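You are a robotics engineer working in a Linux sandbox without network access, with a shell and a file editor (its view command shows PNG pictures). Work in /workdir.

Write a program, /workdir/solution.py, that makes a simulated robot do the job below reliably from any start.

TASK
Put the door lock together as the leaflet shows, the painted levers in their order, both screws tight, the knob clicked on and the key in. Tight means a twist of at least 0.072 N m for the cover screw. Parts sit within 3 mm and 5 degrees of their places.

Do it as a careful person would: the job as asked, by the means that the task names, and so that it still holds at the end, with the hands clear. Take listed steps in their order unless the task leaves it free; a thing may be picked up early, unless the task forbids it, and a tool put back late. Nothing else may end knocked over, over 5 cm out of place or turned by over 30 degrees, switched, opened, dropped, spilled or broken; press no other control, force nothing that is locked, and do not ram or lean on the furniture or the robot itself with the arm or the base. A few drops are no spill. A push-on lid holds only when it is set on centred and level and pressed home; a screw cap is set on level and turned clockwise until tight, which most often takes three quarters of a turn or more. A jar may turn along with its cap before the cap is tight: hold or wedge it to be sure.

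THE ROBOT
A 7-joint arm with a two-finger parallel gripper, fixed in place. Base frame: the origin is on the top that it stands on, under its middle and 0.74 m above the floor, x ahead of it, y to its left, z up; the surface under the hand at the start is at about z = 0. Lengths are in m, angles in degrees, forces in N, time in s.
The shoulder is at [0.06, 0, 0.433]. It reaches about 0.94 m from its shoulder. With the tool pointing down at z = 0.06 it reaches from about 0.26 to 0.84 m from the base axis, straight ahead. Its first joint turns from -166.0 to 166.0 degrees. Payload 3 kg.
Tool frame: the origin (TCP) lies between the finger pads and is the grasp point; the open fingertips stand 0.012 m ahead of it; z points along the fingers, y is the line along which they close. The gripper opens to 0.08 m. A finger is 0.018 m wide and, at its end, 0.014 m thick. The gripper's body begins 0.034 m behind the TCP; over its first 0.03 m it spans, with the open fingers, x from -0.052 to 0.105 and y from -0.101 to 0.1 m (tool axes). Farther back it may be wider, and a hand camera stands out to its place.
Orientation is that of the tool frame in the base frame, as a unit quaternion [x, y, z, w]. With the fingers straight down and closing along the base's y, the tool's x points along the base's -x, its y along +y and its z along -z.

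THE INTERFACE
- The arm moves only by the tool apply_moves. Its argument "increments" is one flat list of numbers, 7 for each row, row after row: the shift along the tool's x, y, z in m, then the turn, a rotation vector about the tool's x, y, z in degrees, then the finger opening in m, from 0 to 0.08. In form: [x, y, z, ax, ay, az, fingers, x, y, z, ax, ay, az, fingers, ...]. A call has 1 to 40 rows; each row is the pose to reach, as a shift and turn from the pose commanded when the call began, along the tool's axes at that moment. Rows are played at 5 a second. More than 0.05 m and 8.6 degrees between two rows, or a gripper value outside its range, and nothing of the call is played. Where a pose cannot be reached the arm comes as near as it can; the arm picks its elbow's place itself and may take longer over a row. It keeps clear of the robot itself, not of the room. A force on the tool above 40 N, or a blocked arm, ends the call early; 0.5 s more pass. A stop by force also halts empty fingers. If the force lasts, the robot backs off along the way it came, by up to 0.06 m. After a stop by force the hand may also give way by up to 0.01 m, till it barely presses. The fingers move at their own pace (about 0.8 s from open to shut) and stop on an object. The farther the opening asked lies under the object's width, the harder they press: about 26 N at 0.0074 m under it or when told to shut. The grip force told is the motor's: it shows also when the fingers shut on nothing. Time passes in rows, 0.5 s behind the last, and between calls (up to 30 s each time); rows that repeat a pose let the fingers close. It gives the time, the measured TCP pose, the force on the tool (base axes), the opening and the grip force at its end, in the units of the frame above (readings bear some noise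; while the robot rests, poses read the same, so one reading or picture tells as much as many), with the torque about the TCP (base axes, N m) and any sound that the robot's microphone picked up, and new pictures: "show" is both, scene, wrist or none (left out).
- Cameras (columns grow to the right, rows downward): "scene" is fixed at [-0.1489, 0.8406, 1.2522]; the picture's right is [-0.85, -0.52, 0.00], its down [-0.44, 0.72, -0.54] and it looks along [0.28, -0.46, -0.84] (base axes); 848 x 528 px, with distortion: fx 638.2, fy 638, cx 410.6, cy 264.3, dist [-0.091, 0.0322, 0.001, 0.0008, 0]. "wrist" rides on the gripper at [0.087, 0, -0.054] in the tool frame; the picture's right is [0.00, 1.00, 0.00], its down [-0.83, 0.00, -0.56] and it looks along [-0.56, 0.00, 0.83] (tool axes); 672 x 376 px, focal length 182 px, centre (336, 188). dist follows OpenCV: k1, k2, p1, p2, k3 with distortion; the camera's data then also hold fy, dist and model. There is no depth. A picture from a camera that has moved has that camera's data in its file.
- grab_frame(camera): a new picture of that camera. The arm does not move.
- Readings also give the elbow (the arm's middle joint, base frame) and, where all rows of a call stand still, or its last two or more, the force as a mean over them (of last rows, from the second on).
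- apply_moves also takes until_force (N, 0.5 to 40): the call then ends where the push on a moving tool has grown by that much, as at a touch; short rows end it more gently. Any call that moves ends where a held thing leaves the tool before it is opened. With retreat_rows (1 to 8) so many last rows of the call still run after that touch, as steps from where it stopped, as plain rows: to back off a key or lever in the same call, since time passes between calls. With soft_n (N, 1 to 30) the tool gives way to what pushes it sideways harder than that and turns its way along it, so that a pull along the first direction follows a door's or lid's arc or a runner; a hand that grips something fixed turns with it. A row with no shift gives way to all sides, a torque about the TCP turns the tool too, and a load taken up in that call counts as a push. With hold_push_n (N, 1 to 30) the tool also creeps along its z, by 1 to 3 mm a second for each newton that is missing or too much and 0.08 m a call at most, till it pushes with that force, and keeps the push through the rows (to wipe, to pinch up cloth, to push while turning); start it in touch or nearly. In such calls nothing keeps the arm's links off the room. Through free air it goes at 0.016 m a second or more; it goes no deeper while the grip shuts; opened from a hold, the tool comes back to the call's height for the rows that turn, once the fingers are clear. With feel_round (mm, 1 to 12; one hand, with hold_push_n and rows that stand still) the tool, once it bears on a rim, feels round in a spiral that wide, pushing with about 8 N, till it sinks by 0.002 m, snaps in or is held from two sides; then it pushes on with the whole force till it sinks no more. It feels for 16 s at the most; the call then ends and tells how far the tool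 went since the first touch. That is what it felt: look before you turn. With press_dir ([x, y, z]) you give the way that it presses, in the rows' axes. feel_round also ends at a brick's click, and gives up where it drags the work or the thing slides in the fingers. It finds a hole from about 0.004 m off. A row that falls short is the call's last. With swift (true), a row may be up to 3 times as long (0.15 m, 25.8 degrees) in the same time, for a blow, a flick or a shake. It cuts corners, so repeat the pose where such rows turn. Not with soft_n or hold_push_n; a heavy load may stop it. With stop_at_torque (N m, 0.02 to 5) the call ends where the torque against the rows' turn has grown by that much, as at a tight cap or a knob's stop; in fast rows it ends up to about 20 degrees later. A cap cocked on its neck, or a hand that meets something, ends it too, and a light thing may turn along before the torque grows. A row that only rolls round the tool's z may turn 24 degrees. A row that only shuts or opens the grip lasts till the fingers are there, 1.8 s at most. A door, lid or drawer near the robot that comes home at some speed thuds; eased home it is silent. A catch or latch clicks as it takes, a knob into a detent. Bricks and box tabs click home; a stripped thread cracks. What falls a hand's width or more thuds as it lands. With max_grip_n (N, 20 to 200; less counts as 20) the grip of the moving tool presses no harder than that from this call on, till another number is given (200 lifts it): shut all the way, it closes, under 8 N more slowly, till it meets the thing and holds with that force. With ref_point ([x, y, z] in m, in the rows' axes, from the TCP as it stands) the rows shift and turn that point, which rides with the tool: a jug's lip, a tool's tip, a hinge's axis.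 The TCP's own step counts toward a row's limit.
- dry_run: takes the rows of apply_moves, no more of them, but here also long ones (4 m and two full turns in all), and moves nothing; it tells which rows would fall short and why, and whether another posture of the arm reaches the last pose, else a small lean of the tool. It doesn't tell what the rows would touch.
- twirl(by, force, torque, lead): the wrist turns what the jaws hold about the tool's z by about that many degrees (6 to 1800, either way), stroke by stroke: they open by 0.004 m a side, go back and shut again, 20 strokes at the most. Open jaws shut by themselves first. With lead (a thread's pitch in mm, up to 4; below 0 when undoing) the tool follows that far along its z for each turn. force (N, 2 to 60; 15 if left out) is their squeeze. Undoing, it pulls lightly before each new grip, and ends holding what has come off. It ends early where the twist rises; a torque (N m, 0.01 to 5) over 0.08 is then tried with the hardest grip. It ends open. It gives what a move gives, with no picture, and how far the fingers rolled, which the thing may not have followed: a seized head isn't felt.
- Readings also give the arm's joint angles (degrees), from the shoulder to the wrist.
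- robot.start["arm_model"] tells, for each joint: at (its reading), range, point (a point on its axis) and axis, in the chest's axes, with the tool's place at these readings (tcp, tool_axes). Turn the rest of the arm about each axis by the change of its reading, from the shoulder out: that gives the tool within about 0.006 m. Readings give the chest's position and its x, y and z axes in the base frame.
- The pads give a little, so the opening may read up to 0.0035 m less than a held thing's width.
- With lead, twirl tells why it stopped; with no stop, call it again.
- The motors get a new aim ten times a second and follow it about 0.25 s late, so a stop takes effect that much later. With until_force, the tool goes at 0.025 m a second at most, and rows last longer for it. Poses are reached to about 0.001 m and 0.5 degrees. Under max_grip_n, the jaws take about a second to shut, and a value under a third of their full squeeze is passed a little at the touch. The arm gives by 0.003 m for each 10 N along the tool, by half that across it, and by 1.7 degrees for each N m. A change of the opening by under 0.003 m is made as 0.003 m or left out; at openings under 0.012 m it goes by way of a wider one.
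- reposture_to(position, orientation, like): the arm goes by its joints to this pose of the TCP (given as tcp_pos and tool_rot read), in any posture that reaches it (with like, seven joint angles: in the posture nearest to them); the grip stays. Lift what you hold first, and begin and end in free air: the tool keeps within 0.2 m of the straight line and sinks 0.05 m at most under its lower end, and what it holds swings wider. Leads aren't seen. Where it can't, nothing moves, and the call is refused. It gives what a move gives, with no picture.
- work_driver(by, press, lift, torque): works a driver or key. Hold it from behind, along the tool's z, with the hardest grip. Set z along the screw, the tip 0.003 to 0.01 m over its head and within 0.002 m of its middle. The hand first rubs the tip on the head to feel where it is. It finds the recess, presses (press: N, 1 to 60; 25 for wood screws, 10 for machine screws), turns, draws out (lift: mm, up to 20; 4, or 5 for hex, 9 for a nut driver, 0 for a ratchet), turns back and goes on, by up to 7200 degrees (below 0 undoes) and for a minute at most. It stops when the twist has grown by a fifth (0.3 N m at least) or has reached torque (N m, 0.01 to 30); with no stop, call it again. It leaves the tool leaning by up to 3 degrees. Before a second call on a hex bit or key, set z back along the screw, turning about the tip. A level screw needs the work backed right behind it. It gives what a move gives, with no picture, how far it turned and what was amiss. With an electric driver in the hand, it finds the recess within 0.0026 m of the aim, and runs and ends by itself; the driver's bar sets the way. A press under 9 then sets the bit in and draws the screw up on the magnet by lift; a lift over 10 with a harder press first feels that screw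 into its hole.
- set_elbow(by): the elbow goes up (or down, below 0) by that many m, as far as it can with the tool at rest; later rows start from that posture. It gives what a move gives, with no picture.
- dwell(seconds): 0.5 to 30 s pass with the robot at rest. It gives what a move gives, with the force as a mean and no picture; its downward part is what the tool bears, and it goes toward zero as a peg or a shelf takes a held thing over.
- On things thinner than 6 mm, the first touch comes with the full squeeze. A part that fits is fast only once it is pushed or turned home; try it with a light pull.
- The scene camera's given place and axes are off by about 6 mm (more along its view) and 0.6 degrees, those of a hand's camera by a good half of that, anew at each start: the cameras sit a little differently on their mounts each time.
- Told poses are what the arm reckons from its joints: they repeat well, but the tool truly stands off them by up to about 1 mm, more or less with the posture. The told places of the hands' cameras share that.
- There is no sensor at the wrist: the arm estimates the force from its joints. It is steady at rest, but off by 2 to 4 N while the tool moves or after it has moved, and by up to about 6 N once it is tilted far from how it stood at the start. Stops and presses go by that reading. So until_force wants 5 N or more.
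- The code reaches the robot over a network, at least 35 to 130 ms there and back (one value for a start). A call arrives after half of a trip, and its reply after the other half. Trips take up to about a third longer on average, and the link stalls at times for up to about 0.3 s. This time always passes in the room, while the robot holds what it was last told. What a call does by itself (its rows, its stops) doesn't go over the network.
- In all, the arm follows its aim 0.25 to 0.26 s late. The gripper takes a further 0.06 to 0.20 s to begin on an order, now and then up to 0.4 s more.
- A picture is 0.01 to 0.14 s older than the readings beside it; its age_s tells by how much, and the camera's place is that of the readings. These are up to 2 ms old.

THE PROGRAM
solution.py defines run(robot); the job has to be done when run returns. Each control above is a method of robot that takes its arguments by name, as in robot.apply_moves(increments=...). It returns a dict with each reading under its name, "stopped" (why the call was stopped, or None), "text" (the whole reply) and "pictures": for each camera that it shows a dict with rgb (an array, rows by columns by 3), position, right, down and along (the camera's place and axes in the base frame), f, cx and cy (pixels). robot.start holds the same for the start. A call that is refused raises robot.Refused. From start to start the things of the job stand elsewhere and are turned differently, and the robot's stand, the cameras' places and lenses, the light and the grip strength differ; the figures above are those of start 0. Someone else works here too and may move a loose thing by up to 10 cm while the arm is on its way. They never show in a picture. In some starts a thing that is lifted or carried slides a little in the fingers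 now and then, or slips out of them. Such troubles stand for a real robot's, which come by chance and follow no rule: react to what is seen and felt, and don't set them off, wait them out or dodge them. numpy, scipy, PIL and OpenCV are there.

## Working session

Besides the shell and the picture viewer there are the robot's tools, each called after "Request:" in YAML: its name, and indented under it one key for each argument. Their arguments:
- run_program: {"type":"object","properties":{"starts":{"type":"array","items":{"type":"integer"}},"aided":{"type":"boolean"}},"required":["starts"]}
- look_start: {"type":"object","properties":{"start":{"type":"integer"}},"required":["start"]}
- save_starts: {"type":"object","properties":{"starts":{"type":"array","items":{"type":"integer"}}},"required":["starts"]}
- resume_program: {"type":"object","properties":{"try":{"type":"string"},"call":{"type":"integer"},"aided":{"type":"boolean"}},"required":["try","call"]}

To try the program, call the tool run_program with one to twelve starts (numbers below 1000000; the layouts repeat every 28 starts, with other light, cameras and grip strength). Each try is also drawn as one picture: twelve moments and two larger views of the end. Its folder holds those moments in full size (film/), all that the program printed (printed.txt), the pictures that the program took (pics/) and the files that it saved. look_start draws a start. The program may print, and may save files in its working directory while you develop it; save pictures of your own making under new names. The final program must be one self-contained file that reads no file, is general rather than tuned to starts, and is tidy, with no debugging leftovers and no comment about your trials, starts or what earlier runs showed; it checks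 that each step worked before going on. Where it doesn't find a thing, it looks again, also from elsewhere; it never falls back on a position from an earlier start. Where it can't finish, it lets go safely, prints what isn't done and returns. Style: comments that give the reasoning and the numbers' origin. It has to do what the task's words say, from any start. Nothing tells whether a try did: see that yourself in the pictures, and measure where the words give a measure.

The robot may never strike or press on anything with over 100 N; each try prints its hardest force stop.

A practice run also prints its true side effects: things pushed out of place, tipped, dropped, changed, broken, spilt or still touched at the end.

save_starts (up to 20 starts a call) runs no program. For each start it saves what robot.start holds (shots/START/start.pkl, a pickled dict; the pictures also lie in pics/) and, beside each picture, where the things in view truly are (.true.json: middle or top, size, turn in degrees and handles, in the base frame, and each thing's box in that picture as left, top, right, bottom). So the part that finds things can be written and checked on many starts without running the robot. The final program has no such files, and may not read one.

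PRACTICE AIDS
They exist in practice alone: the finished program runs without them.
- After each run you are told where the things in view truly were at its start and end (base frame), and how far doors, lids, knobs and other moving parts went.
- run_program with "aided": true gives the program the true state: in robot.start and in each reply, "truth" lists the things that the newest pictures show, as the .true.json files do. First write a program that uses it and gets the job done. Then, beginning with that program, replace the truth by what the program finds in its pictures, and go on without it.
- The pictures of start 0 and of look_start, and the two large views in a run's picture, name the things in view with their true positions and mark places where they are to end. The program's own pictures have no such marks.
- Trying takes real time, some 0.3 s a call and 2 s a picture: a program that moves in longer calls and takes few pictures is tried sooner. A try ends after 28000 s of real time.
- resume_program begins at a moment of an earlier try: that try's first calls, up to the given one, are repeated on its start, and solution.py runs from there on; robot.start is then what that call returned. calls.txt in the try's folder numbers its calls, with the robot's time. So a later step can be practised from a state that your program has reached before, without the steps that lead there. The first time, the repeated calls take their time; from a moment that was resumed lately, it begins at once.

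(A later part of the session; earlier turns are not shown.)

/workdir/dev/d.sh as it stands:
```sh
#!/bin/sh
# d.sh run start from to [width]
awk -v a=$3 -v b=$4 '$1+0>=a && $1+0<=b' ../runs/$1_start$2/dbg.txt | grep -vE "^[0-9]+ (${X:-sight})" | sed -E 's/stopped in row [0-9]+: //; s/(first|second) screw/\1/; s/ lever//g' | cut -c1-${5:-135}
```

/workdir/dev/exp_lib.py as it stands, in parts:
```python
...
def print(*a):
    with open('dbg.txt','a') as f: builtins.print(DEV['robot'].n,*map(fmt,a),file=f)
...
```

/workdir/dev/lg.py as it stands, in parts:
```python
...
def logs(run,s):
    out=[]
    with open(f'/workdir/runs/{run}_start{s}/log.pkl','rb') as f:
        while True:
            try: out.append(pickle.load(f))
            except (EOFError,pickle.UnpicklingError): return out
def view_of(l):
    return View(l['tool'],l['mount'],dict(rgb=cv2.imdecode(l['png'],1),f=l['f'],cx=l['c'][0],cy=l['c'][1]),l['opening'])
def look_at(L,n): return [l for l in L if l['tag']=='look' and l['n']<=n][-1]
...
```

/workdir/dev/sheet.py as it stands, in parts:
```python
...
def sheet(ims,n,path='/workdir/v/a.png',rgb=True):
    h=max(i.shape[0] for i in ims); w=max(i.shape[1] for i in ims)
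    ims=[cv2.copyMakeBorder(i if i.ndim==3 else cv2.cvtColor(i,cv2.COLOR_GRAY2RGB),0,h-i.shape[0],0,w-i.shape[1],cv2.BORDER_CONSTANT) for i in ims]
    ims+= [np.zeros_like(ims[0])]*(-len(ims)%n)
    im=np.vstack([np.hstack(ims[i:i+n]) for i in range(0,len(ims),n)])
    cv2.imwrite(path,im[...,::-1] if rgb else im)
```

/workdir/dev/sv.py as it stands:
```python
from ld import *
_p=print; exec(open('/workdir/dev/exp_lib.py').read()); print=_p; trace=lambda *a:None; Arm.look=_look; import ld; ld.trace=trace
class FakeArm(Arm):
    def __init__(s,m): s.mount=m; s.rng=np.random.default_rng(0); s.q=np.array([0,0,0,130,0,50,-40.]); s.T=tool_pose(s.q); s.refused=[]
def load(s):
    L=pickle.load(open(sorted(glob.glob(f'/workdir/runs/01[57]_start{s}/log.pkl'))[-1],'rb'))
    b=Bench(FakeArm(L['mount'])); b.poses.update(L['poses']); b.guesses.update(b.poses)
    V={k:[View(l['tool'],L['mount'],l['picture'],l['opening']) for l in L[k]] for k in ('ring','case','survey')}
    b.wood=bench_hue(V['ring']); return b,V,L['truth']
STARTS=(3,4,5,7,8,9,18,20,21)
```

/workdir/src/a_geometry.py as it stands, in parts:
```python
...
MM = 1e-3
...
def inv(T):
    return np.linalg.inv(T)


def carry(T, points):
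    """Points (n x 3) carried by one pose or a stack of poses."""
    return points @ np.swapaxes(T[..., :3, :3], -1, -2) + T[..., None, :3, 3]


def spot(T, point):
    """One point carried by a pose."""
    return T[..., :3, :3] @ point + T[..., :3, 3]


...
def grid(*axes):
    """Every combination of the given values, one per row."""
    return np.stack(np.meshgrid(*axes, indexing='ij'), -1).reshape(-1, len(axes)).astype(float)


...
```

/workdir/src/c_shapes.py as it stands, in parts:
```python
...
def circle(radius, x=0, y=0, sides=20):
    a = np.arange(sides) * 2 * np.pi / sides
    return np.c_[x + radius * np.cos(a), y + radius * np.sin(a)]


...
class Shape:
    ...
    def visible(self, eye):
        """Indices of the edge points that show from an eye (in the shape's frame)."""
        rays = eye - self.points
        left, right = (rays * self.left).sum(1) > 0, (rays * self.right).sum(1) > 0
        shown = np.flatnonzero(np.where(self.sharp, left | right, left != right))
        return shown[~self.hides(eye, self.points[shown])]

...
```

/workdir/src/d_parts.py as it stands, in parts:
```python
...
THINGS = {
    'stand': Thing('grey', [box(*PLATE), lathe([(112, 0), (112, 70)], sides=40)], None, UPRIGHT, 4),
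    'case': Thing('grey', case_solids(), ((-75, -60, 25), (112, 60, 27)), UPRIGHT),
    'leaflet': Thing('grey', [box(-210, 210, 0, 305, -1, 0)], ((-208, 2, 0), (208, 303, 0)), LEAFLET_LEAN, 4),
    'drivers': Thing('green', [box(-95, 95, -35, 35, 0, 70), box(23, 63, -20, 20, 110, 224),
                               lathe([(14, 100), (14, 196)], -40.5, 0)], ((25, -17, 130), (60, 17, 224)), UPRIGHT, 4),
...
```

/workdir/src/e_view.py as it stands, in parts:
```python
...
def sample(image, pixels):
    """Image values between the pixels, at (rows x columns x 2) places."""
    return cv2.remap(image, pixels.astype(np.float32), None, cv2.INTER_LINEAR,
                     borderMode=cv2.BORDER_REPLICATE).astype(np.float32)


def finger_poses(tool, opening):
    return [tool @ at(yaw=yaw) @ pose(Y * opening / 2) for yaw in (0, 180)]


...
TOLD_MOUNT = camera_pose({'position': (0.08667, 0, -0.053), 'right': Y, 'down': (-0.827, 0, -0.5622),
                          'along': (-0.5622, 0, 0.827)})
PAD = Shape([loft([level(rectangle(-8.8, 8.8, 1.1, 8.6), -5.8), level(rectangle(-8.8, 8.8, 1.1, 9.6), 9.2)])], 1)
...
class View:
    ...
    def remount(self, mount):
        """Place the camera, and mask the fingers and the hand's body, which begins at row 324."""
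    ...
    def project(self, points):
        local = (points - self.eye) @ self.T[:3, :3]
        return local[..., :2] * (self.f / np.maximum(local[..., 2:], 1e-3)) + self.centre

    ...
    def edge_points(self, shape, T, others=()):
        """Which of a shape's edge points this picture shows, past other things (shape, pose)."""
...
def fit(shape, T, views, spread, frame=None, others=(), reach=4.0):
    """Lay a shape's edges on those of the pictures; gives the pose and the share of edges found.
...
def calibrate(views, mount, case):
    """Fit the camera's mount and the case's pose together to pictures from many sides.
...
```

View /workdir/v/a.png

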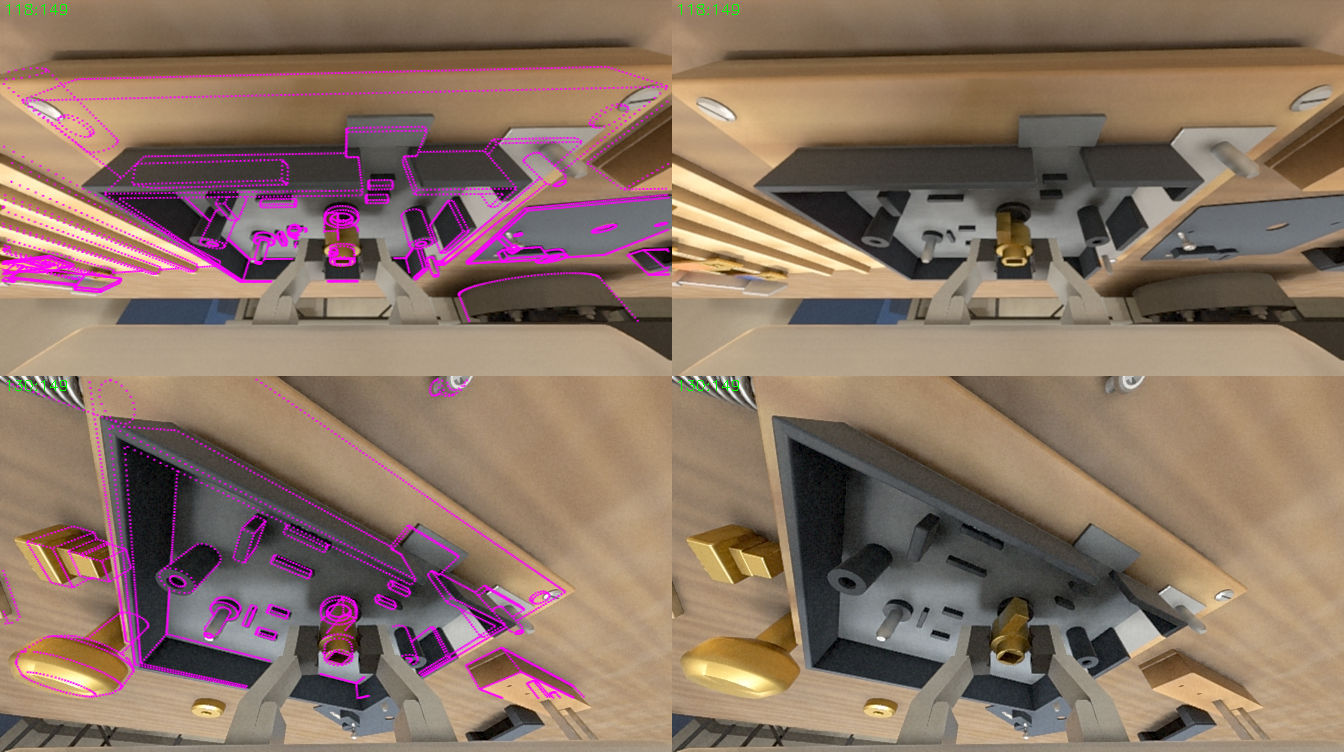

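```bash
cd /workdir/dev; cat ../src/e_view.py; cat > t.py <<'E'
from lg import *
import re
for s in (112,113,114,115,116,117,118,119,120,121,130):
    L=logs('024',s); l=look_at(L,140); l0=look_at(L,60)
    t=open(f'../runs/024_start{s}/dbg.txt').read()
    print(s,fmt(six(inv(TOLD_MOUNT)@l0['mount'])),fmt(six(inv(TOLD_MOUNT)@l['mount'])),round(l['f'],1),l['c'],fmt(six(l['poses']['case'])),np.median([float(x) for x in re.findall(r'sight ([\d.]+)',t)]))
E
timeout 300 python3 t.py
```

```text
# ----------------------------------------------------------------------------
# Pictures, and fitting shapes to their edges
# ----------------------------------------------------------------------------

def camera_pose(picture):
    axes = np.array([picture['right'], picture['down'], picture['along']]).T
    return pose(picture['position'], Rotation.from_matrix(axes).as_matrix())


def sample(image, pixels):
    """Image values between the pixels, at (rows x columns x 2) places."""
    return cv2.remap(image, pixels.astype(np.float32), None, cv2.INTER_LINEAR,
                     borderMode=cv2.BORDER_REPLICATE).astype(np.float32)


def finger_poses(tool, opening):
    return [tool @ at(yaw=yaw) @ pose(Y * opening / 2) for yaw in (0, 180)]


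# The hand camera in the tool frame, as the pictures' data tell it.
TOLD_MOUNT = camera_pose({'position': (0.08667, 0, -0.053), 'right': Y, 'down': (-0.827, 0, -0.5622),
                          'along': (-0.5622, 0, 0.827)})
PAD = Shape([loft([level(rectangle(-8.8, 8.8, 1.1, 8.6), -5.8), level(rectangle(-8.8, 8.8, 1.1, 9.6), 9.2)])], 1)
FINGER_HULLS = [grid([-9, 9], [0, 14.5], [-6, 12]) * MM,
                np.r_[grid([-9, 9], [5, 14.5], [-6]), grid([-10.5, 10.5], [5, 27], [-26, -36])] * MM]


class View:
    def __init__(self, tool, mount, picture, opening):
        self.tool, self.rgb, self.opening = tool, picture['rgb'], opening
        self.f, self.centre = picture['f'], np.array([picture['cx'], picture['cy']]) - 0.5
        self.smooth = cv2.GaussianBlur(self.rgb, (0, 0), 0.5)
        self.remount(mount)

    def remount(self, mount):
        """Place the camera, and mask the fingers and the hand's body, which begins at row 324."""
        self.T, clear = self.tool @ mount, np.zeros(self.rgb.shape[:2], np.uint8)
        clear[1:324, 1:-1] = 1
        for finger in finger_poses(self.tool, self.opening):
            for hull in FINGER_HULLS:
                cv2.fillConvexPoly(clear, cv2.convexHull(self.project(carry(finger, hull)).round().astype(np.int32)), 0)
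        self.clear = cv2.erode(clear, None, iterations=2) > 0

    @property
    def eye(self):
        return self.T[:3, 3]

    def project(self, points):
        local = (points - self.eye) @ self.T[:3, :3]
        return local[..., :2] * (self.f / np.maximum(local[..., 2:], 1e-3)) + self.centre

    def shows(self, pixels):
        rows, columns = self.clear.shape
        u, v = np.moveaxis(np.clip(pixels + 0.5, 0, [columns - 1, rows - 1]).astype(int), -1, 0)
        return self.clear[v, u]

    def edge_points(self, shape, T, others=()):
        """Which of a shape's edge points this picture shows, past other things (shape, pose)."""
        shown = shape.visible(spot(inv(T), self.eye))
        shown = shown[self.shows(self.project(carry(T, shape.points[shown])))]
        for other, place in others:
            points = carry(T, shape.points[shown])
            behind = shadowed(self.eye, points, [block(place, other.low / MM, other.high / MM)])
            if behind.any():
                behind[behind] = other.hides(spot(inv(place), self.eye), carry(inv(place), points[behind]))
                shown = shown[~behind]
        return shown

    def nearest_edges(self, pixels, normals, reach):
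        """For each pixel, the way along its normal to the likeliest edge, and how plain that is (0 to 1)."""
        offsets = np.arange(-reach - 1.5, reach + 1.6, 0.5)
        line = pixels[:, None] + offsets[:, None] * normals[:, None]
        along = normals[:, None, ::-1] * [1, -1]
        colours = sum(sample(self.smooth, line + k * along) for k in (-1, 0, 1)) / 3
        slope = length(colours[:, 2:] - colours[:, :-2])
        contrast = slope / (length(colours[:, 1:-1]) + 60)
        peak = (slope[:, 1:-1] >= slope[:, :-2]) & (slope[:, 1:-1] > slope[:, 2:])
        plain = peak * np.clip((contrast[:, 1:-1] - 0.012) / 0.05, 0, None)
        best = (np.sqrt(plain) * np.exp(-(offsets[2:-2] / reach) ** 2)).argmax(1)
        n = np.arange(len(pixels))
        before, top, after = slope[n, best], slope[n, best + 1], slope[n, best + 2]
        fine = 0.25 * (after - before) / np.maximum(2 * top - before - after, 1e-3)
        return offsets[best + 2] + np.clip(fine, -0.25, 0.25), np.minimum(plain[n, best], 1)


class Match:
    """A shape's edge points paired with the edges of one picture."""

    def __init__(self, view, shape, T, shown, reach):
        self.points = carry(T, shape.points[shown])
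        pixels = view.project(self.points)
        steps = view.project(self.points + shape.steps[shown] @ T[:3, :3].T) - pixels
        normals = unit(steps)[:, ::-1] * [1, -1]
        self.errors, plain = view.nearest_edges(pixels, normals, reach)
        self.extent = np.minimum(length(steps), 3) / 2
        self.weights = self.extent * plain / (1 + (self.errors / (0.35 * reach)) ** 2) ** 2
        self.support = self.extent * plain * np.exp(-self.errors ** 2)
        self.slopes = np.stack([((view.project(self.points + 0.01 * MM * axis) - pixels) * normals).sum(1) * 100
                                for axis in np.eye(3)], 1)

    def jacobian(self, frame):
        """Pixels per mm and degree of a motion along and about the frame's axes."""
        arms = (self.points - frame[:3, 3]) / MM
        return np.c_[self.slopes @ frame[:3, :3], np.radians(np.cross(arms, self.slopes) @ frame[:3, :3])]


def fit(shape, T, views, spread, frame=None, others=(), reach=4.0):
    """Lay a shape's edges on those of the pictures; gives the pose and the share of edges found.

    The spread (mm and degrees, along and about the frame's axes) tells how far off the first pose may be.
    """
    frame = pose(spot(T, shape.middle)) if frame is None else frame
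    start, motion, stiffness, found = inv(frame) @ T, np.zeros(6), 2 / np.square(spread), 0.0
    for step, span in enumerate(np.geomspace(reach, 1.2, 9)):
        if step % 4 == 0:
            shown = [view.edge_points(shape, T, others) for view in views]
        matches = [Match(view, shape, T, points, span) for view, points in zip(views, shown) if len(points) > 3]
        H, g = np.diag(stiffness), -stiffness * motion
        for match in matches:
            J = match.jacobian(frame)
            H, g = H + J.T * match.weights @ J, g + J.T * match.weights @ match.errors
        motion += np.linalg.solve(H, g)
        T = frame @ nudge(motion) @ start
        found = sum(match.support.sum() for match in matches) / (sum(match.extent.sum() for match in matches) + 3)
    return T, found


def mount_from_pads(views):
    """The camera's mount, shifted so that the dark finger pads lie on their pictures (to about 1 mm)."""
    shifts, total = grid(*[np.arange(-10, 11)] * 3) * MM, 0
    for view in views:
        light = np.log(view.smooth.sum(-1, dtype=np.float32) + 30)
        for T in finger_poses(view.tool, view.opening):
            rim = PAD.points[PAD.visible(spot(inv(T), view.eye))][::3] - PAD.middle
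            inner, outer = (sample(light, view.project(carry(T, PAD.middle + scale * rim)
                                                       - (shifts @ view.tool[:3, :3].T)[:, None]))
                            for scale in (0.87, 1.13))
            total += np.clip(outer - inner, -0.4, 0.4).sum(1)
    return pose(shifts[total.argmax()]) @ TOLD_MOUNT


def calibrate(views, mount, case):
    """Fit the camera's mount and the case's pose together to pictures from many sides.

    The case fixes how the camera is turned, the finger pads where it sits. Each picture
    may also be shifted by a few tenths of a mm, as the arm's reckoning varies with its posture.
    """
    stiffness = 1 / np.r_[2, 2, 2, 0.5, 0.5, 0.5, 5, 5, 1, 0.1, 0.1, 2, np.full(3 * len(views), 0.35)] ** 2
    total, shape = np.zeros(len(stiffness)), THINGS['case']
    for reach in np.geomspace(5, 1.2, 12):
        H, g = np.diag(stiffness), -stiffness * total
        for view, own in zip(views, np.arange(12, len(total)).reshape(-1, 3)):
            view.remount(mount)
            T = pose(total[own] * MM) @ case
            match = Match(view, shape, T, view.edge_points(shape, T), reach)
            terms = [(match, np.c_[-match.jacobian(view.T), match.jacobian(T), match.slopes], np.r_[:12, own])]
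            for T in finger_poses(view.tool, view.opening):
                shown = PAD.visible(spot(inv(T), view.eye))
                match = Match(view, PAD, T, shown[PAD.points[shown, 1] > 1.5 * MM], min(reach, 3))
                terms.append((match, -match.jacobian(view.T), np.r_[:6]))
            for match, J, columns in terms:
                H[np.ix_(columns, columns)] += J.T * match.weights @ J
                g[columns] += J.T * match.weights @ match.errors
        step = np.linalg.solve(H, g)
        total, mount, case = total + step, mount @ nudge(step[:6]), case @ nudge(step[6:12])
    return mount, case
112 [0.7 -1.6 1.3 -0.1 0 0.2] [0.7 -1.6 1.3 -0.1 0 0.2] 181.7 [336. 188.] [314.1 184.7 -0.1 0 0 -90.2] 0.795
113 [-2.6 2.4 -2.2 -0.1 0 -0.1] [-2.6 2.4 -2.2 -0.1 0 -0.1] 181.7 [336. 188.] [316.1 185.1 0 0 0 -90.1] 0.78
114 [-0.7 0.7 -1.4 0.1 -0.2 0] [-0.7 0.7 -1.4 0.1 -0.2 0] 181.7 [336. 188.] [314.9 134.9 -0.2 0 0 -90] 0.77
115 [-4.8 -0.6 -2.9 -0.1 -0.1 0.1] [-4.8 -0.6 -2.9 -0.1 -0.1 0.1] 181.7 [336. 188.] [314.6 -14.7 -0.3 0 0 -89.9] 0.77
116 [-3.8 -0.2 -5.9 0.3 0.2 -0.3] [-3.8 -0.2 -5.9 0.3 0.2 -0.3] 181.7 [336. 188.] [314.3 285.5 0.2 0 0 -90.1] 0.74
117 [4 0.3 -5.8 0 0 0] [4.1 0.2 -4.8 0.1 -0.1 -0.2] 181.7 [336. 188.] [282.7 -161.9 -0.2 0 0 -134.9] 0.79
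118 [-3.2 0.7 -10.8 0.4 -0.3 0.3] [-3.2 0.7 -10.8 0.4 -0.3 0.3] 181.7 [336. 188.] [310.3 385 -0.8 0 0 -89.8] 0.27
119 [0.5 -3 -8.7 -0.4 0.1 0.1] [0.5 -3 -8.7 -0.4 0.1 0.1] 181.7 [336. 188.] [374.7 70.7 -0.3 0 0 -45.1] 0.76
120 [0.8 0.9 4.6 -0.1 0.3 0] [0.8 0.9 4.6 -0.1 0.3 0] 181.7 [336. 188.] [314.8 -314.6 -0.1 0 0 -90] 0.75
121 [-0.7 2.6 -4.9 0.2 0.1 -0.1] [-0.7 2.6 -4.9 0.2 0.1 -0.1] 181.7 [336. 188.] [264.6 -265.3 0.1 0 0 -90] 0.78
130 [-1 -0.9 3 0 0 0] [-0.8 -1.2 4 0.1 0 0.4] 181.7 [336. 188.] [413 312.1 -2.6 0 0 -0.6] 0.35
```

```bash
cd /workdir/dev; cat > t.py <<'E'
from lg import *
def scores(views,shifts):
    total=0
    for view in views:
        view.remount(TOLD_MOUNT)
        light = np.log(view.smooth.sum(-1, dtype=np.float32) + 30)
        for T in finger_poses(view.tool, view.opening):
            rim = PAD.points[PAD.visible(spot(inv(T), view.eye))][::3] - PAD.middle
            inner, outer = (sample(light, view.project(carry(T, PAD.middle + scale * rim) - (shifts @ view.T[:3, :3].T)[:, None])) for scale in (0.87, 1.13))
            total += np.clip(outer - inner, -0.4, 0.4).mean(1)
    return total/len(views)/2
ims=[]
for s in (112,118,119,130):
    L=[l for l in logs('024',s) if l['tag']=='look']; print(s,[l['n'] for l in L[:22]])
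    V=[view_of(l) for l in L[:5]]
    sh=grid(np.arange(-12,13),np.arange(-12,13),np.arange(-24,25))*MM; t=scores(V,sh)
    for i in np.argsort(-t)[:3]: print(fmt(sh[i]/MM),round(t[i],3),end=' ')
    print(fmt(t.reshape(25,25,49).max((0,1))[::3]*100))
    l=L[8]; v=view_of(l)
    for T in finger_poses(v.tool,v.opening):
        uv=v.project(carry(T,PAD.corners)); c=uv.mean(0); sc=4; size=330
        im=cv2.warpAffine(v.rgb,np.array([[sc,0,size/2-sc*c[0]],[0,sc,size/2-sc*c[1]]]),(size,size),flags=cv2.INTER_CUBIC)
        for p in (v.project(carry(T,PAD.points[PAD.visible(spot(inv(T), v.eye))]))-c)*sc+size/2: cv2.circle(im,tuple((p*16).astype(int)),10,(255,0,255),-1,cv2.LINE_AA,4)
        ims.append(im)
sheet(ims,4)
E
timeout 300 python3 t.py; sed -n 1,130p ../src/h_bench.py
```

```text
112 [4, 7, 10, 13, 16, 19, 22, 25, 28, 30, 32, 36, 38, 40, 42, 46, 49, 51, 56, 59, 62, 64]
[1 -1 1] 0.224 [1 -3 0] 0.222 [1 -2 1] 0.219 [6.4 7.5 8.6 11 11.1 12.6 14.6 17.3 22.2 20.7 16.1 14.3 13.1 9 7.1 5.8 5.6]
118 [4, 7, 10, 13, 16, 19, 22, 27, 30, 34, 36, 40, 42, 44, 46, 48, 50, 54, 62, 66, 69, 71]
[-4 1 -11] 0.268 [-4 -1 -12] 0.266 [-4 0 -12] 0.266 [13.2 14.4 16.7 21.9 26.6 25.1 18.2 17.1 15.6 12 8.8 6.2 5.4 5.7 5.7 6.2 6]
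119 [4, 7, 10, 13, 16, 19, 22, 26, 30, 34, 36, 38, 40, 45, 47, 51, 53, 55, 57, 62, 65, 70]
[1 -2 -10] 0.265 [1 -2 -11] 0.264 [1 -3 -10] 0.261 [12.9 13.8 16.9 20.6 24.9 26 19.8 17.3 15.4 13.6 9.7 6.5 4.8 4.7 6.2 7.7 7.8]
130 [4, 7, 10, 13, 16, 19, 22, 27, 33, 38, 41, 44, 47, 51, 53, 55, 57, 59, 61, 63, 65, 67]
[-1 -1 3] 0.243 [-1 -1 2] 0.242 [-1 -2 3] 0.24 [4.5 6.4 7.9 8.9 11.4 11.7 13.5 16.2 22 24.3 20.5 15.9 15 14.3 8 5.5 4.7]
# ----------------------------------------------------------------------------
# What is known of the bench, and looking it over
# ----------------------------------------------------------------------------

FIXTURES = ['case', 'leaflet', 'drivers', 'rack', 'pin block']
PARTS = [name for name, thing in THINGS.items() if thing.loose]
SCREWS, PINS = ['first screw', 'second screw'], ['key', 'spindle']

# Merits (see Search.judge): a thing in plain view, one that may be a look-alike, one that is half covered.
SURE, FAIR, POOR = 0.9, 0.76, 0.6


def spread_over(area, spacing=0.025):
    """Points all over an area, at the height of a lying part."""
    points = carry(area.T, grid(*(np.arange(-h, h + MM, spacing) for h in area.half[:2]), [0]))
    return points[gap(points[:, None], 0, [area]) < MM] * [1, 1, 0] + 18 * MM * Z


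class Bench:
    def __init__(self, arm):
        self.arm, self.rng, self.poses = arm, arm.rng, {'stand': np.eye(4)}
        self.unknown_height, self.evidence, self.merits, self.guesses, self.fitted = 265, [], {}, {}, []

    def others(self, *left_out):
        return [(THINGS[name], T) for name, T in self.poses.items() if name not in left_out]

    def frame(self):
        """The bench's own axes, from the foot of the leaflet: x along the bench, y toward the wall."""
        return pose(self.poses['leaflet'][:3, 3], rot(2, yaw_of(self.poses['case'])))

    def blocks(self, *left_out):
        """The bench, the wall, the leaflet with its easel, and the other known things as obstacles."""
        room = [slab(0)]
        if 'leaflet' in self.poses:
            room += [block(self.frame(), (-3000, 220, 0), (3000, 600, 2000)),
                     block(self.poses['leaflet'], (-213, 0, -100), (213, 310, 2)),
                     block(self.poses['leaflet'] @ pose(R=LEAFLET_LEAN.T), (-213, 0, 0), (213, 300, 20))]
        if 'drivers' in self.poses:
            # The electric driver's direction bar sticks out 20 mm at its side.
            room.append(block(self.poses['drivers'], (30, -42, 70), (56, 42, 120)))
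        return room + [b for thing, T in self.others('stand', 'leaflet', *left_out) for b in thing.blocks(T)]

    def air_blocks(self):
        """Obstacles for the ways between tasks: these also pass over anything that has been overlooked or moved."""
        return self.blocks() + [slab(self.unknown_height)]

    def vantages(self, points, distance, blocks):
        """Free tool poses that look at some of the points, and how well each shows each point (0 to 1)."""
        rng, count = self.rng, 1500
        R = rot(2, rng.uniform(0, 360, count)) @ FINGERS_DOWN @ rot(1, rng.choice([0, 0, 0, 15, 30], count))
        rays = np.c_[rng.normal(0, 0.4, count), rng.uniform(-0.85, 0.2, count), np.ones(count)]
        rays = carry(self.arm.mount, rays * distance * rng.triangular(0.7, 0.8, 1.7, (count, 1)))
        tools, hand = pose(rng.choice(points, count) - np.einsum('nij,nj->ni', R, rays), R), self.arm.outline()
        tools = tools[gap(carry(tools, hand[:, :3]), hand[:, 3], blocks + STAND) > 28 * MM]
        cameras = tools @ self.arm.mount
        x, y, z = np.moveaxis(carry(inv(cameras), points), -1, 0)
        rays = unit(cameras[:, None, :3, 3] - points).astype(np.float32)
        # The picture spans 1.85 by 1.03 focal lengths each way, and the fingers begin 0.29 below its middle.
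        framed = (np.abs(x) < 1.6 * z) & (y > -0.93 * z) & (y < 0.27 * z) & (rays[..., 2] > 0.55)
        slanting = np.clip(2.7 - 2 * rays[..., 2], 0, 1)
        return tools, rays, framed * slanting * (distance / np.maximum(z, distance)) ** 3

    def look_over(self, points, distance, times, left_out=(), apart=30):
        """Pictures that show each point from about that distance and from so many sides, so many degrees apart."""
        arm, screens = self.arm, self.blocks(*left_out) + STAND
        blocks = self.air_blocks()
        tools, rays, worth = self.vantages(points, distance, blocks)
        wanted, checked, views, enough = np.full(len(points), float(times)), np.zeros(len(tools), bool), [], 0.3
        for _ in range(min(2 * len(tools), 900)):
            way = inv(arm.T) @ tools
            gain = worth @ np.sqrt(wanted / times)
            best = (gain / (1 + length(way[:, :3, 3]) + length(turn_of(way)) / 300) * (gain > enough)).argmax()
            if gain[best] <= enough:
                break
            if not checked[best]:
                checked[best], framed = True, np.flatnonzero(worth[best])
                worth[best, framed] *= ~shadowed(spot(tools[best], arm.mount[:3, 3]), points[framed], screens)
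                continue
            seen, posture = worth[best].copy(), arm.posture_for([tools[best]], blocks)
            worth[best] = 0
            if posture is None:
                continue
            try:
                arm.travel(posture[0], blocks)
            except NoWay:
                continue
            views.append(arm.look())
            enough, wanted = max(enough, 0.06 * gain[best]), np.maximum(wanted - (seen > 0.5 * seen.max()), 0)
            worth *= 1 - (seen > 0.5 * seen.max()) * np.clip(1 - length(rays - rays[best]) / np.radians(apart), 0, 1)
        return views

    def ring_of_views(self):
        """Pictures from high above, all round the robot; the fingers stand differently in each, for calibrating."""
        arm, views = self.arm, []
        arm.line(at(z=max(0, 340 - arm.aim[2, 3] / MM)) @ arm.aim)
        for i, azimuth in enumerate(np.arange(-75, 76, 25) * (-1 if arm.aim[1, 3] > 0 else 1)):
            radius, pitch = ((470, 10), (380, 20))[i % 2]
            T = at(yaw=azimuth) @ at(radius, 0, 340) @ pose(R=FINGERS_DOWN @ rot(1, pitch))
            arm.travel(arm.posture_for([T], [])[0], [slab(self.unknown_height)])
            arm.play([arm.aim] * 5, (20 + 10 * i) * MM)
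            views.append(arm.look())
        return views

    def weigh(self, views):
        """From now on, go by these pictures."""
        if not views:
            raise NoWay('the camera cannot be brought to see the place')
        self.evidence = [Evidence(view, self.wood) for view in views]
        for name, T in self.poses.items():
            self.note(name, T)

    def note(self, name, T):
        T = raised(T, max(-THINGS[name].foot(T) / MM, 0)) if name in PARTS else T
        self.poses[name] = self.guesses[name] = T
        for picture in self.evidence:
            picture.explain(name, T, self.others(name))

    def forget(self, name):
        self.poses.pop(name, None)
        for picture in self.evidence:
            picture.forget(name)

    def seek(self, name, least, area=None, sites=0):
        """Weigh the last guess at a thing's pose against what a search turns up; keep the best if it has that merit."""
        self.forget(name)
        search, thing = Search(self, name), THINGS[name]
        areas = [] if area is None else search.sites(area, sites) if sites else [area]
        guesses = [T for part in areas for T in search.run(part)[:2 if sites else 4]]
        results = [search.judge(T) for T in guesses + [self.guesses.get(name)] if T is not None]
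        if not results:
```

View /workdir/v/a.png

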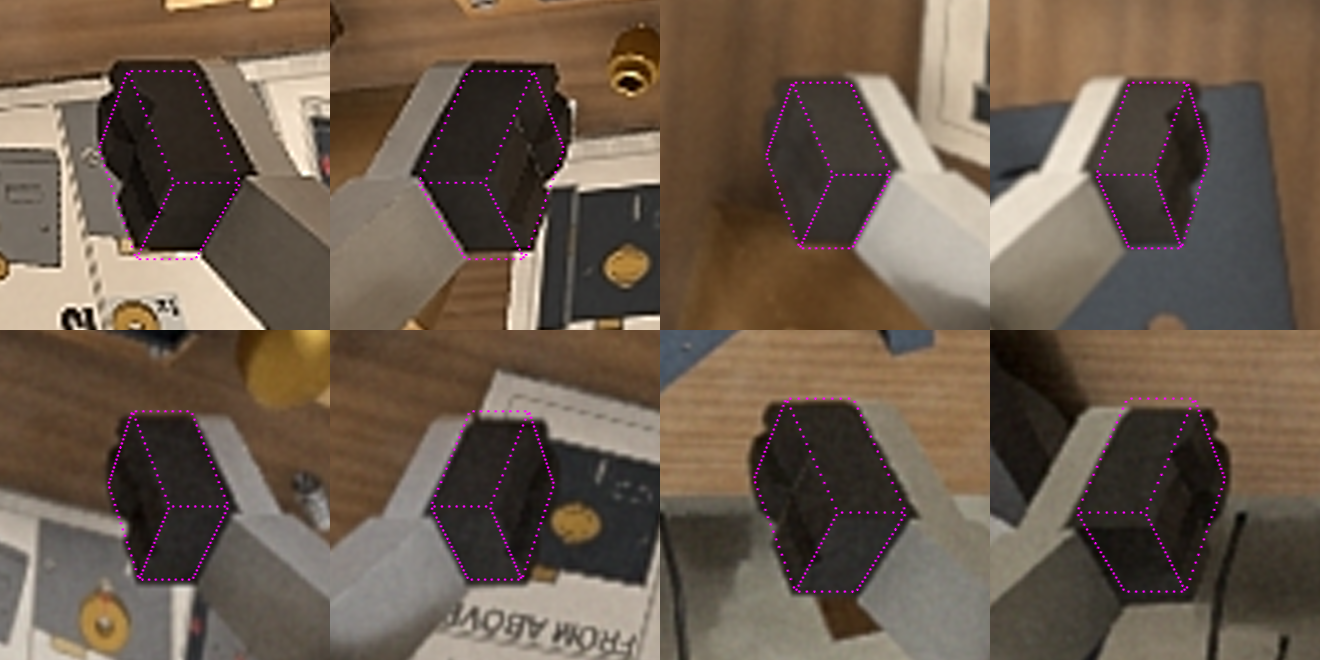

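```bash
cd /workdir/dev; cat > t.py <<'E'
from lg import *
ims=[]
for s in (112,113,114,115,116,117,118,119,120,121,130):
    L=[l for l in logs('024',s) if l['tag']=='look']
    k=[i for i in range(8,len(L)) if not np.allclose(L[i]['mount'],L[i-1]['mount'])][0]
    C=[l for l in L[7:k] if 'case' in l['poses'] and np.allclose(l['poses']['case'],L[k-1]['poses']['case'])]
    V=[view_of(l) for l in C]; c0=C[0]['poses']['case']
    m,c=calibrate(V,C[0]['mount'],c0)
    print(s,len(C),fmt(six(c0)),fmt(six(c)),[round(fit(THINGS['case'],c,[v],[.3]*3+[.01]*3,reach=1.3)[1],2) for v in V])
    if s in(118,130):
      for v in V[:2]:
        im=v.rgb.copy(); S=THINGS['case']
        for p in v.project(carry(c,S.points[v.edge_points(S,c)])): cv2.circle(im,tuple((p*16).astype(int)),7,(255,0,255),-1,cv2.LINE_AA,4)
        ims.append(im)
sheet(ims,2)
E
timeout 300 python3 t.py | sed 's/np.float64//g'; sed -n 130,220p ../src/h_bench.py
```

```text
112 7 [312.4 183.8 1 0 0 -90] [314.1 184.7 -0.1 0.1 0.1 -90.2] [(0.89), (0.85), (0.89), (0.89), (0.87), (0.78), (0.88)]
113 7 [315.3 186.3 0 0 0 -89.9] [316.2 185.2 0 0.2 0 -90.1] [(0.89), (0.88), (0.87), (0.86), (0.86), (0.87), (0.81)]
114 7 [315.1 136 0.4 0 0 -89.9] [314.9 134.9 -0.2 -0.1 0 -90] [(0.87), (0.84), (0.88), (0.87), (0.85), (0.88), (0.83)]
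115 7 [314.6 -14 0.9 0 0 -89.8] [314.6 -14.7 -0.3 -0.1 0.1 -89.9] [(0.84), (0.79), (0.9), (0.89), (0.88), (0.82), (0.86)]
116 7 [314.8 286.6 0.3 0 0 -90.6] [314.3 285.5 0.2 0.1 0.2 -90.1] [(0.82), (0.86), (0.83), (0.81), (0.86), (0.74), (0.72)]
117 7 [284.2 -161.9 -0.1 0 0 -135.1] [282.7 -161.9 -0.1 0 0.2 -134.9] [(0.87), (0.81), (0.84), (0.9), (0.84), (0.79), (0.81)]
118 6 [309.5 383.4 1.2 0 0 -89.5] [310.3 385.1 -0.8 0.2 0.2 -89.8] [(0.22), (0.22), (0.21), (0.27), (0.18), (0.32)]
119 7 [372.7 70.3 2.6 0 0 -45.1] [374.7 70.7 -0.3 0 0.1 -45.1] [(0.82), (0.82), (0.87), (0.82), (0.88), (0.81), (0.8)]
120 8 [314.7 -315.4 1.4 0 0 -90] [314.8 -314.5 -0.1 0 0.1 -90] [(0.83), (0.86), (0.8), (0.76), (0.77), (0.78), (0.74), (0.8)]
121 6 [266 -265.5 -0.2 0 0 -90.2] [264.6 -265.2 0.1 0.1 0.1 -90] [(0.86), (0.89), (0.81), (0.83), (0.84), (0.81)]
130 12 [412.4 311.4 -0.5 0 0 -0.1] [412.8 313.3 -1.4 0.1 0.1 -0.3] [(0.63), (0.8), (0.81), (0.6), (0.65), (0.53), (0.26), (0.26), (0.37), (0.33), (0.37), (0.67)]
        if not results:
            return False
        if guesses and name in PARTS:
            T = max(results, key=first)[1]
            results += [search.judge(T @ pose(thing.middle, rot(axis, 180)) @ pose(-thing.middle)) for axis in range(3)]
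        self.merits[name], T = max(results, key=first)
        self.guesses[name] = thing.levelled(thing.upright_twin(T))
        if self.merits[name] > least:
            self.note(name, self.guesses[name])
        return name in self.poses

    def find_fixtures(self):
        """Other jobs stand farther along the bench, so all is sought round the case once that is found."""
        for least in (SURE, FAIR, FAIR, POOR):
            for name in FIXTURES:
                area = around(self.middle('case'), 550) if 'case' in self.poses else around(SHOULDER, 950)
                if name not in self.poses:
                    self.seek(name, least, area)
        return all(name in self.poses for name in FIXTURES)

    def find_parts(self, area):
        """Large parts and clear cases first: each takes its edges out of the search for the rest."""
        for names in ([name for name in PARTS if name not in SCREWS], SCREWS):
            for least, sites in ((SURE, 0), (FAIR, 5), (POOR, 3)):
                for name in names:
                    if name in PINS and name not in self.poses:
                        self.seek(name, FAIR, around(self.middle('pin block'), 100))
                    if name not in self.poses:
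                        self.seek(name, least, area, sites)

    def review(self, names):
        """Check known things against the pictures, where two of them show the thing well."""
        for name in names:
            thing, T = THINGS[name], self.poses[name]
            if (Search(self, name).view_weights(carry(T, thing.swatches(T, 12))) > 0).mean(1).sum() > 1.5:
                self.seek(name, FAIR) or self.seek(name, 0.45, self.surroundings(name, 25))

    def survey(self, area):
        self.weigh(self.look_over(spread_over(area), 0.24, 3))
        self.review([name for name in FIXTURES[1:] + self.loose() if gap(self.middle(name)[None], 0, [area]) < 0])
        if 'pin block' not in self.poses:
            self.seek('pin block', FAIR, area)
        self.find_parts(area)

    def inspect(self, name):
        """Look closely at the place where a part is thought to be, and at its neighbours. Tells whether it is there."""
        thing, T = THINGS[name], self.guesses[name]
        near = [other for other in self.loose() if other != name
                and length(self.middle(other) - self.middle(name)) < thing.radius + THINGS[other].radius + 0.02]
        points = carry(T, thing.swatches(T, 8)) + 2 * MM * Z
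        self.weigh(self.look_over(points, 0.15 + 0.4 * thing.radius, 3, PARTS + ['pin block'], 55))
        wider = self.surroundings(name, 50)
        if name in PINS and 'pin block' in self.poses:
            self.review(['pin block'])
        self.seek(name, POOR, self.surroundings(name, 25))
        trace('inspect', name, len(self.evidence), self.merits[name], self.guesses[name])
        self.review(near)
        for other in PARTS:
            if other not in self.poses:
                self.seek(other, FAIR, wider)
        return name in self.poses

    def locate(self, name):
        """Find a part as it lies now: where it was last seen, else round that place, else on the whole bench."""
        areas = [self.workplace(300), self.workplace(450)]
        if name in self.guesses:
            areas.insert(0, self.surroundings(name, 130))
            if self.inspect(name):
                return
        for area in areas:
            self.survey(area)
            if name in self.guesses and self.inspect(name):
                return
        raise NotFound(f'the {name} was not found')

    def loose(self):
        return [name for name in PARTS if name in self.poses and name not in self.fitted]

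    def surroundings(self, name, margin):
        return around(self.middle(name), THINGS[name].radius / MM + margin)

    def middle(self, name):
        return spot(self.guesses[name], THINGS[name].middle)

    def workplace(self, margin):
        """The stretch of the bench that the fixtures stand on, and so many mm more to either side."""
        along = [spot(inv(self.frame()), self.poses[name][:3, 3])[0] / MM for name in FIXTURES if name in self.poses]
        return block(self.frame(), (min(along) - margin, -560, -100), (max(along) + margin, 100, 400))
```

View /workdir/v/a.png

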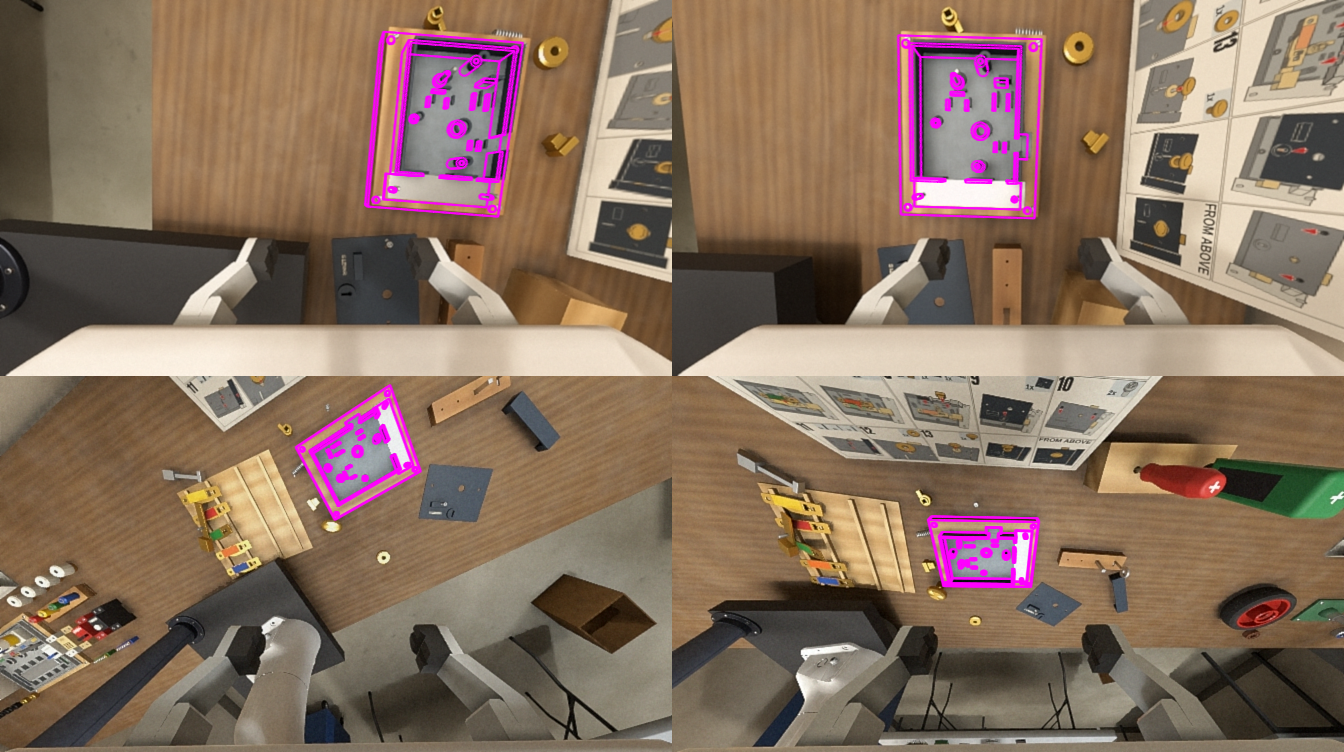

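```bash
cd /workdir/dev; X='sight|peck' ./d.sh 024 121 685 935 150; timeout 100 python3 lg.py 024 121:720,726,731,752,757,774,779,807
```

```text
695 inspect latch bolt 3 1.03 vs [0.3 -0.3 1 0.1 0]
695 plan latch bolt 7.67 8.0 22.0 [] True [2.8 2 17 0 0 0]
701 standoff latch bolt 0.86 vs [-0.4 -0.2 1 -0.1 0]
703 down latch bolt [-0.8 0.2 -0.3 -0.2 -0.1 -0.1] 0 False
705 shut latch bolt 7.6 8.0 38.9
705 held latch bolt 0.8 vs [-0.6 -0.1 0.9 0.1 0.1]
708 watch latch bolt 0.79 0.79 [0 0 0.1 0 0 0.3] vs [-0.1 0.1 1 -0.2 0.2]
710 latch bolt: the part slipped out of the fingers.
719 inspect latch bolt 3 1.01 vs [-0.2 -0.6 0.3 -0.1 0.9]
719 plan latch bolt 76.64 7.1 21.1 [] False [-47.5 27 12.3 -29.6 -30.9 -83.8]
727 standoff latch bolt 0.82 vs [-1 -1.8 0.3 -0.4 0.9]
729 down latch bolt [0.7 -0.8 0.4 0.2 0.2 -0.1] 0 False
731 shut latch bolt 0.0 7.1 30.1
732 latch bolt: the fingers did not shut on the latch bolt.
747 inspect latch bolt 3 1.06 vs [-0.3 -1 0.7 -0.2 0.3]
747 plan latch bolt 79.32 7.1 21.1 [] False [-47.4 27.2 7.3 -51.9 50 81.1]
753 standoff latch bolt 0.73 vs [-2.1 -0.5 0.6 -0.4 0.3]
755 down latch bolt [-0.3 0.6 0 0 -0.1 0.2] 0 False
757 shut latch bolt 0.0 7.1 30.3
758 latch bolt: the fingers did not shut on the latch bolt.
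769 inspect latch bolt 3 1.06 vs [-0.7 -0.5 0.7 -0.3 0.5]
769 plan latch bolt 90.17 7.1 21.1 [] False [-47.3 26.4 5.6 -57.4 -59.2 -74]
775 standoff latch bolt 0.84 vs [-0.7 -1.2 0.7 0 0.5]
777 down latch bolt [0.9 0.2 0.2 -0.1 0.1 0.3] 0 False
779 shut latch bolt 0.0 7.1 31.0
780 latch bolt: the fingers did not shut on the latch bolt.
783 GAVE UP latch bolt no way on with the latch bolt
784 FITTED latch bolt t=2014 cpu=139 sim=1220 mem=254
790 check follower 0.78 0.65 [0 -0.1 0.2 0 0 2.3] vs [-0.4 -0.3 0.6 -0.8 0.1]
790 check orange 0.81 0.21 [0.4 0 -0.1 -0.2 -0.1 0] vs [-0.6 -0.8 0.9 -0.1 0.3]
790 check snib 0.67 0.37 [-0.6 0.4 0.2 0 0 -0.8] vs [-0.6 0.1 -0.2 0.1 0]
790 check spring 0.75 0.27 [-0.4 -0.8 -0.1 0 0 0] vs [-0.1 -0.1 -0.3 0 0]
790 check latch bolt 0.7 95.67 [-167.8 98.3 -14.3 90.4 3.7 0.7] vs [-0.5 -1.2 0.7 -0.2 0.5]
801 inspect latch bolt 3 1.04 vs [-0.2 -1 0.6 -0.4 -0.1]
801 plan latch bolt 76.03 7.1 21.1 [] False [-47.4 27 12.4 -28.9 -30.1 -84.3]
808 standoff latch bolt 0.83 vs [-1.3 -1.5 0.6 -0.2 -0.1]
810 down latch bolt [0.5 -0.4 0.8 0 0.4 0.3] 0 False
812 shut latch bolt 0.0 7.1 30.4
813 latch bolt: the fingers did not shut on the latch bolt.
824 inspect latch bolt 3 1.05 vs [-0.2 -1 0.7 -0.3 -0.1]
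824 plan latch bolt 79.19 7.1 21.1 [] False [-47.4 27.2 7.4 -51.7 49.7 81.4]
831 standoff latch bolt 0.75 vs [-2.4 -0.7 0.6 -0.2 -0.1]
833 down latch bolt [-1.1 0.3 -0.3 0.3 -0.3 0.1] 0 False
835 shut latch bolt 0.0 7.1 30.3
836 latch bolt: the fingers did not shut on the latch bolt.
848 inspect latch bolt 3 1.04 vs [-0.7 -0.4 0.2 -0.3 -0.1]
848 plan latch bolt 88.92 17.75 31.75 [] False [7.6 16 10 -2 107.9 136.9]
857 standoff latch bolt 0.72 vs [-0.9 -1.4 0.2 -0.3 -0.1]
859 down latch bolt [-1.1 -0.9 0 0.2 0.2 0.1] 0 False
861 shut latch bolt 16.8 17.75 39.2
861 held latch bolt 0.29 vs [-2.6 -0.3 -0.8 0.8 -14.1]
864 watch latch bolt 0.27 0.27 [0 -0.1 -0.1 0 0 0.4] vs [-2.7 -0.2 -0.3 0.5 -14.2]
872 watch latch bolt 0.33 0.33 [0 0 0.1 0 0 0.8] vs [-1.1 0.9 0.9 0.1 -14.1]
884 inspect latch bolt 3 1.04 vs [-1.5 -0.2 0.7 0.3 -0.1]
884 plan latch bolt 68.57 7.1 21.1 [] False [-47.4 26.3 13.8 -22.9 -23.8 -85.8]
894 standoff latch bolt 0.84 vs [-1.3 0.8 0.7 0 0]
896 down latch bolt [0.9 -1.3 0.1 0 -0.2 0.1] 0 False
898 shut latch bolt 0.0 7.1 30.1
899 latch bolt: the fingers did not shut on the latch bolt.
919 inspect latch bolt 3 1.05 vs [-1.3 -0.9 0.6 0.2 0.7]
919 plan latch bolt 76.95 7.1 21.1 [] False [-47.4 27.2 7.2 -52.3 50.3 81.1]
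925 standoff latch bolt 0.79 vs [-0.8 1 0.5 0.3 0.7]
927 down latch bolt [-0.5 0.2 -0.2 0 0 0.1] 0 False
929 shut latch bolt 0.0 7.1 30.2
930 latch bolt: the fingers did not shut on the latch bolt.
933 GAVE UP latch bolt no way on with the latch bolt
934 FITTED latch bolt t=2344 cpu=174 sim=1467 mem=254
```

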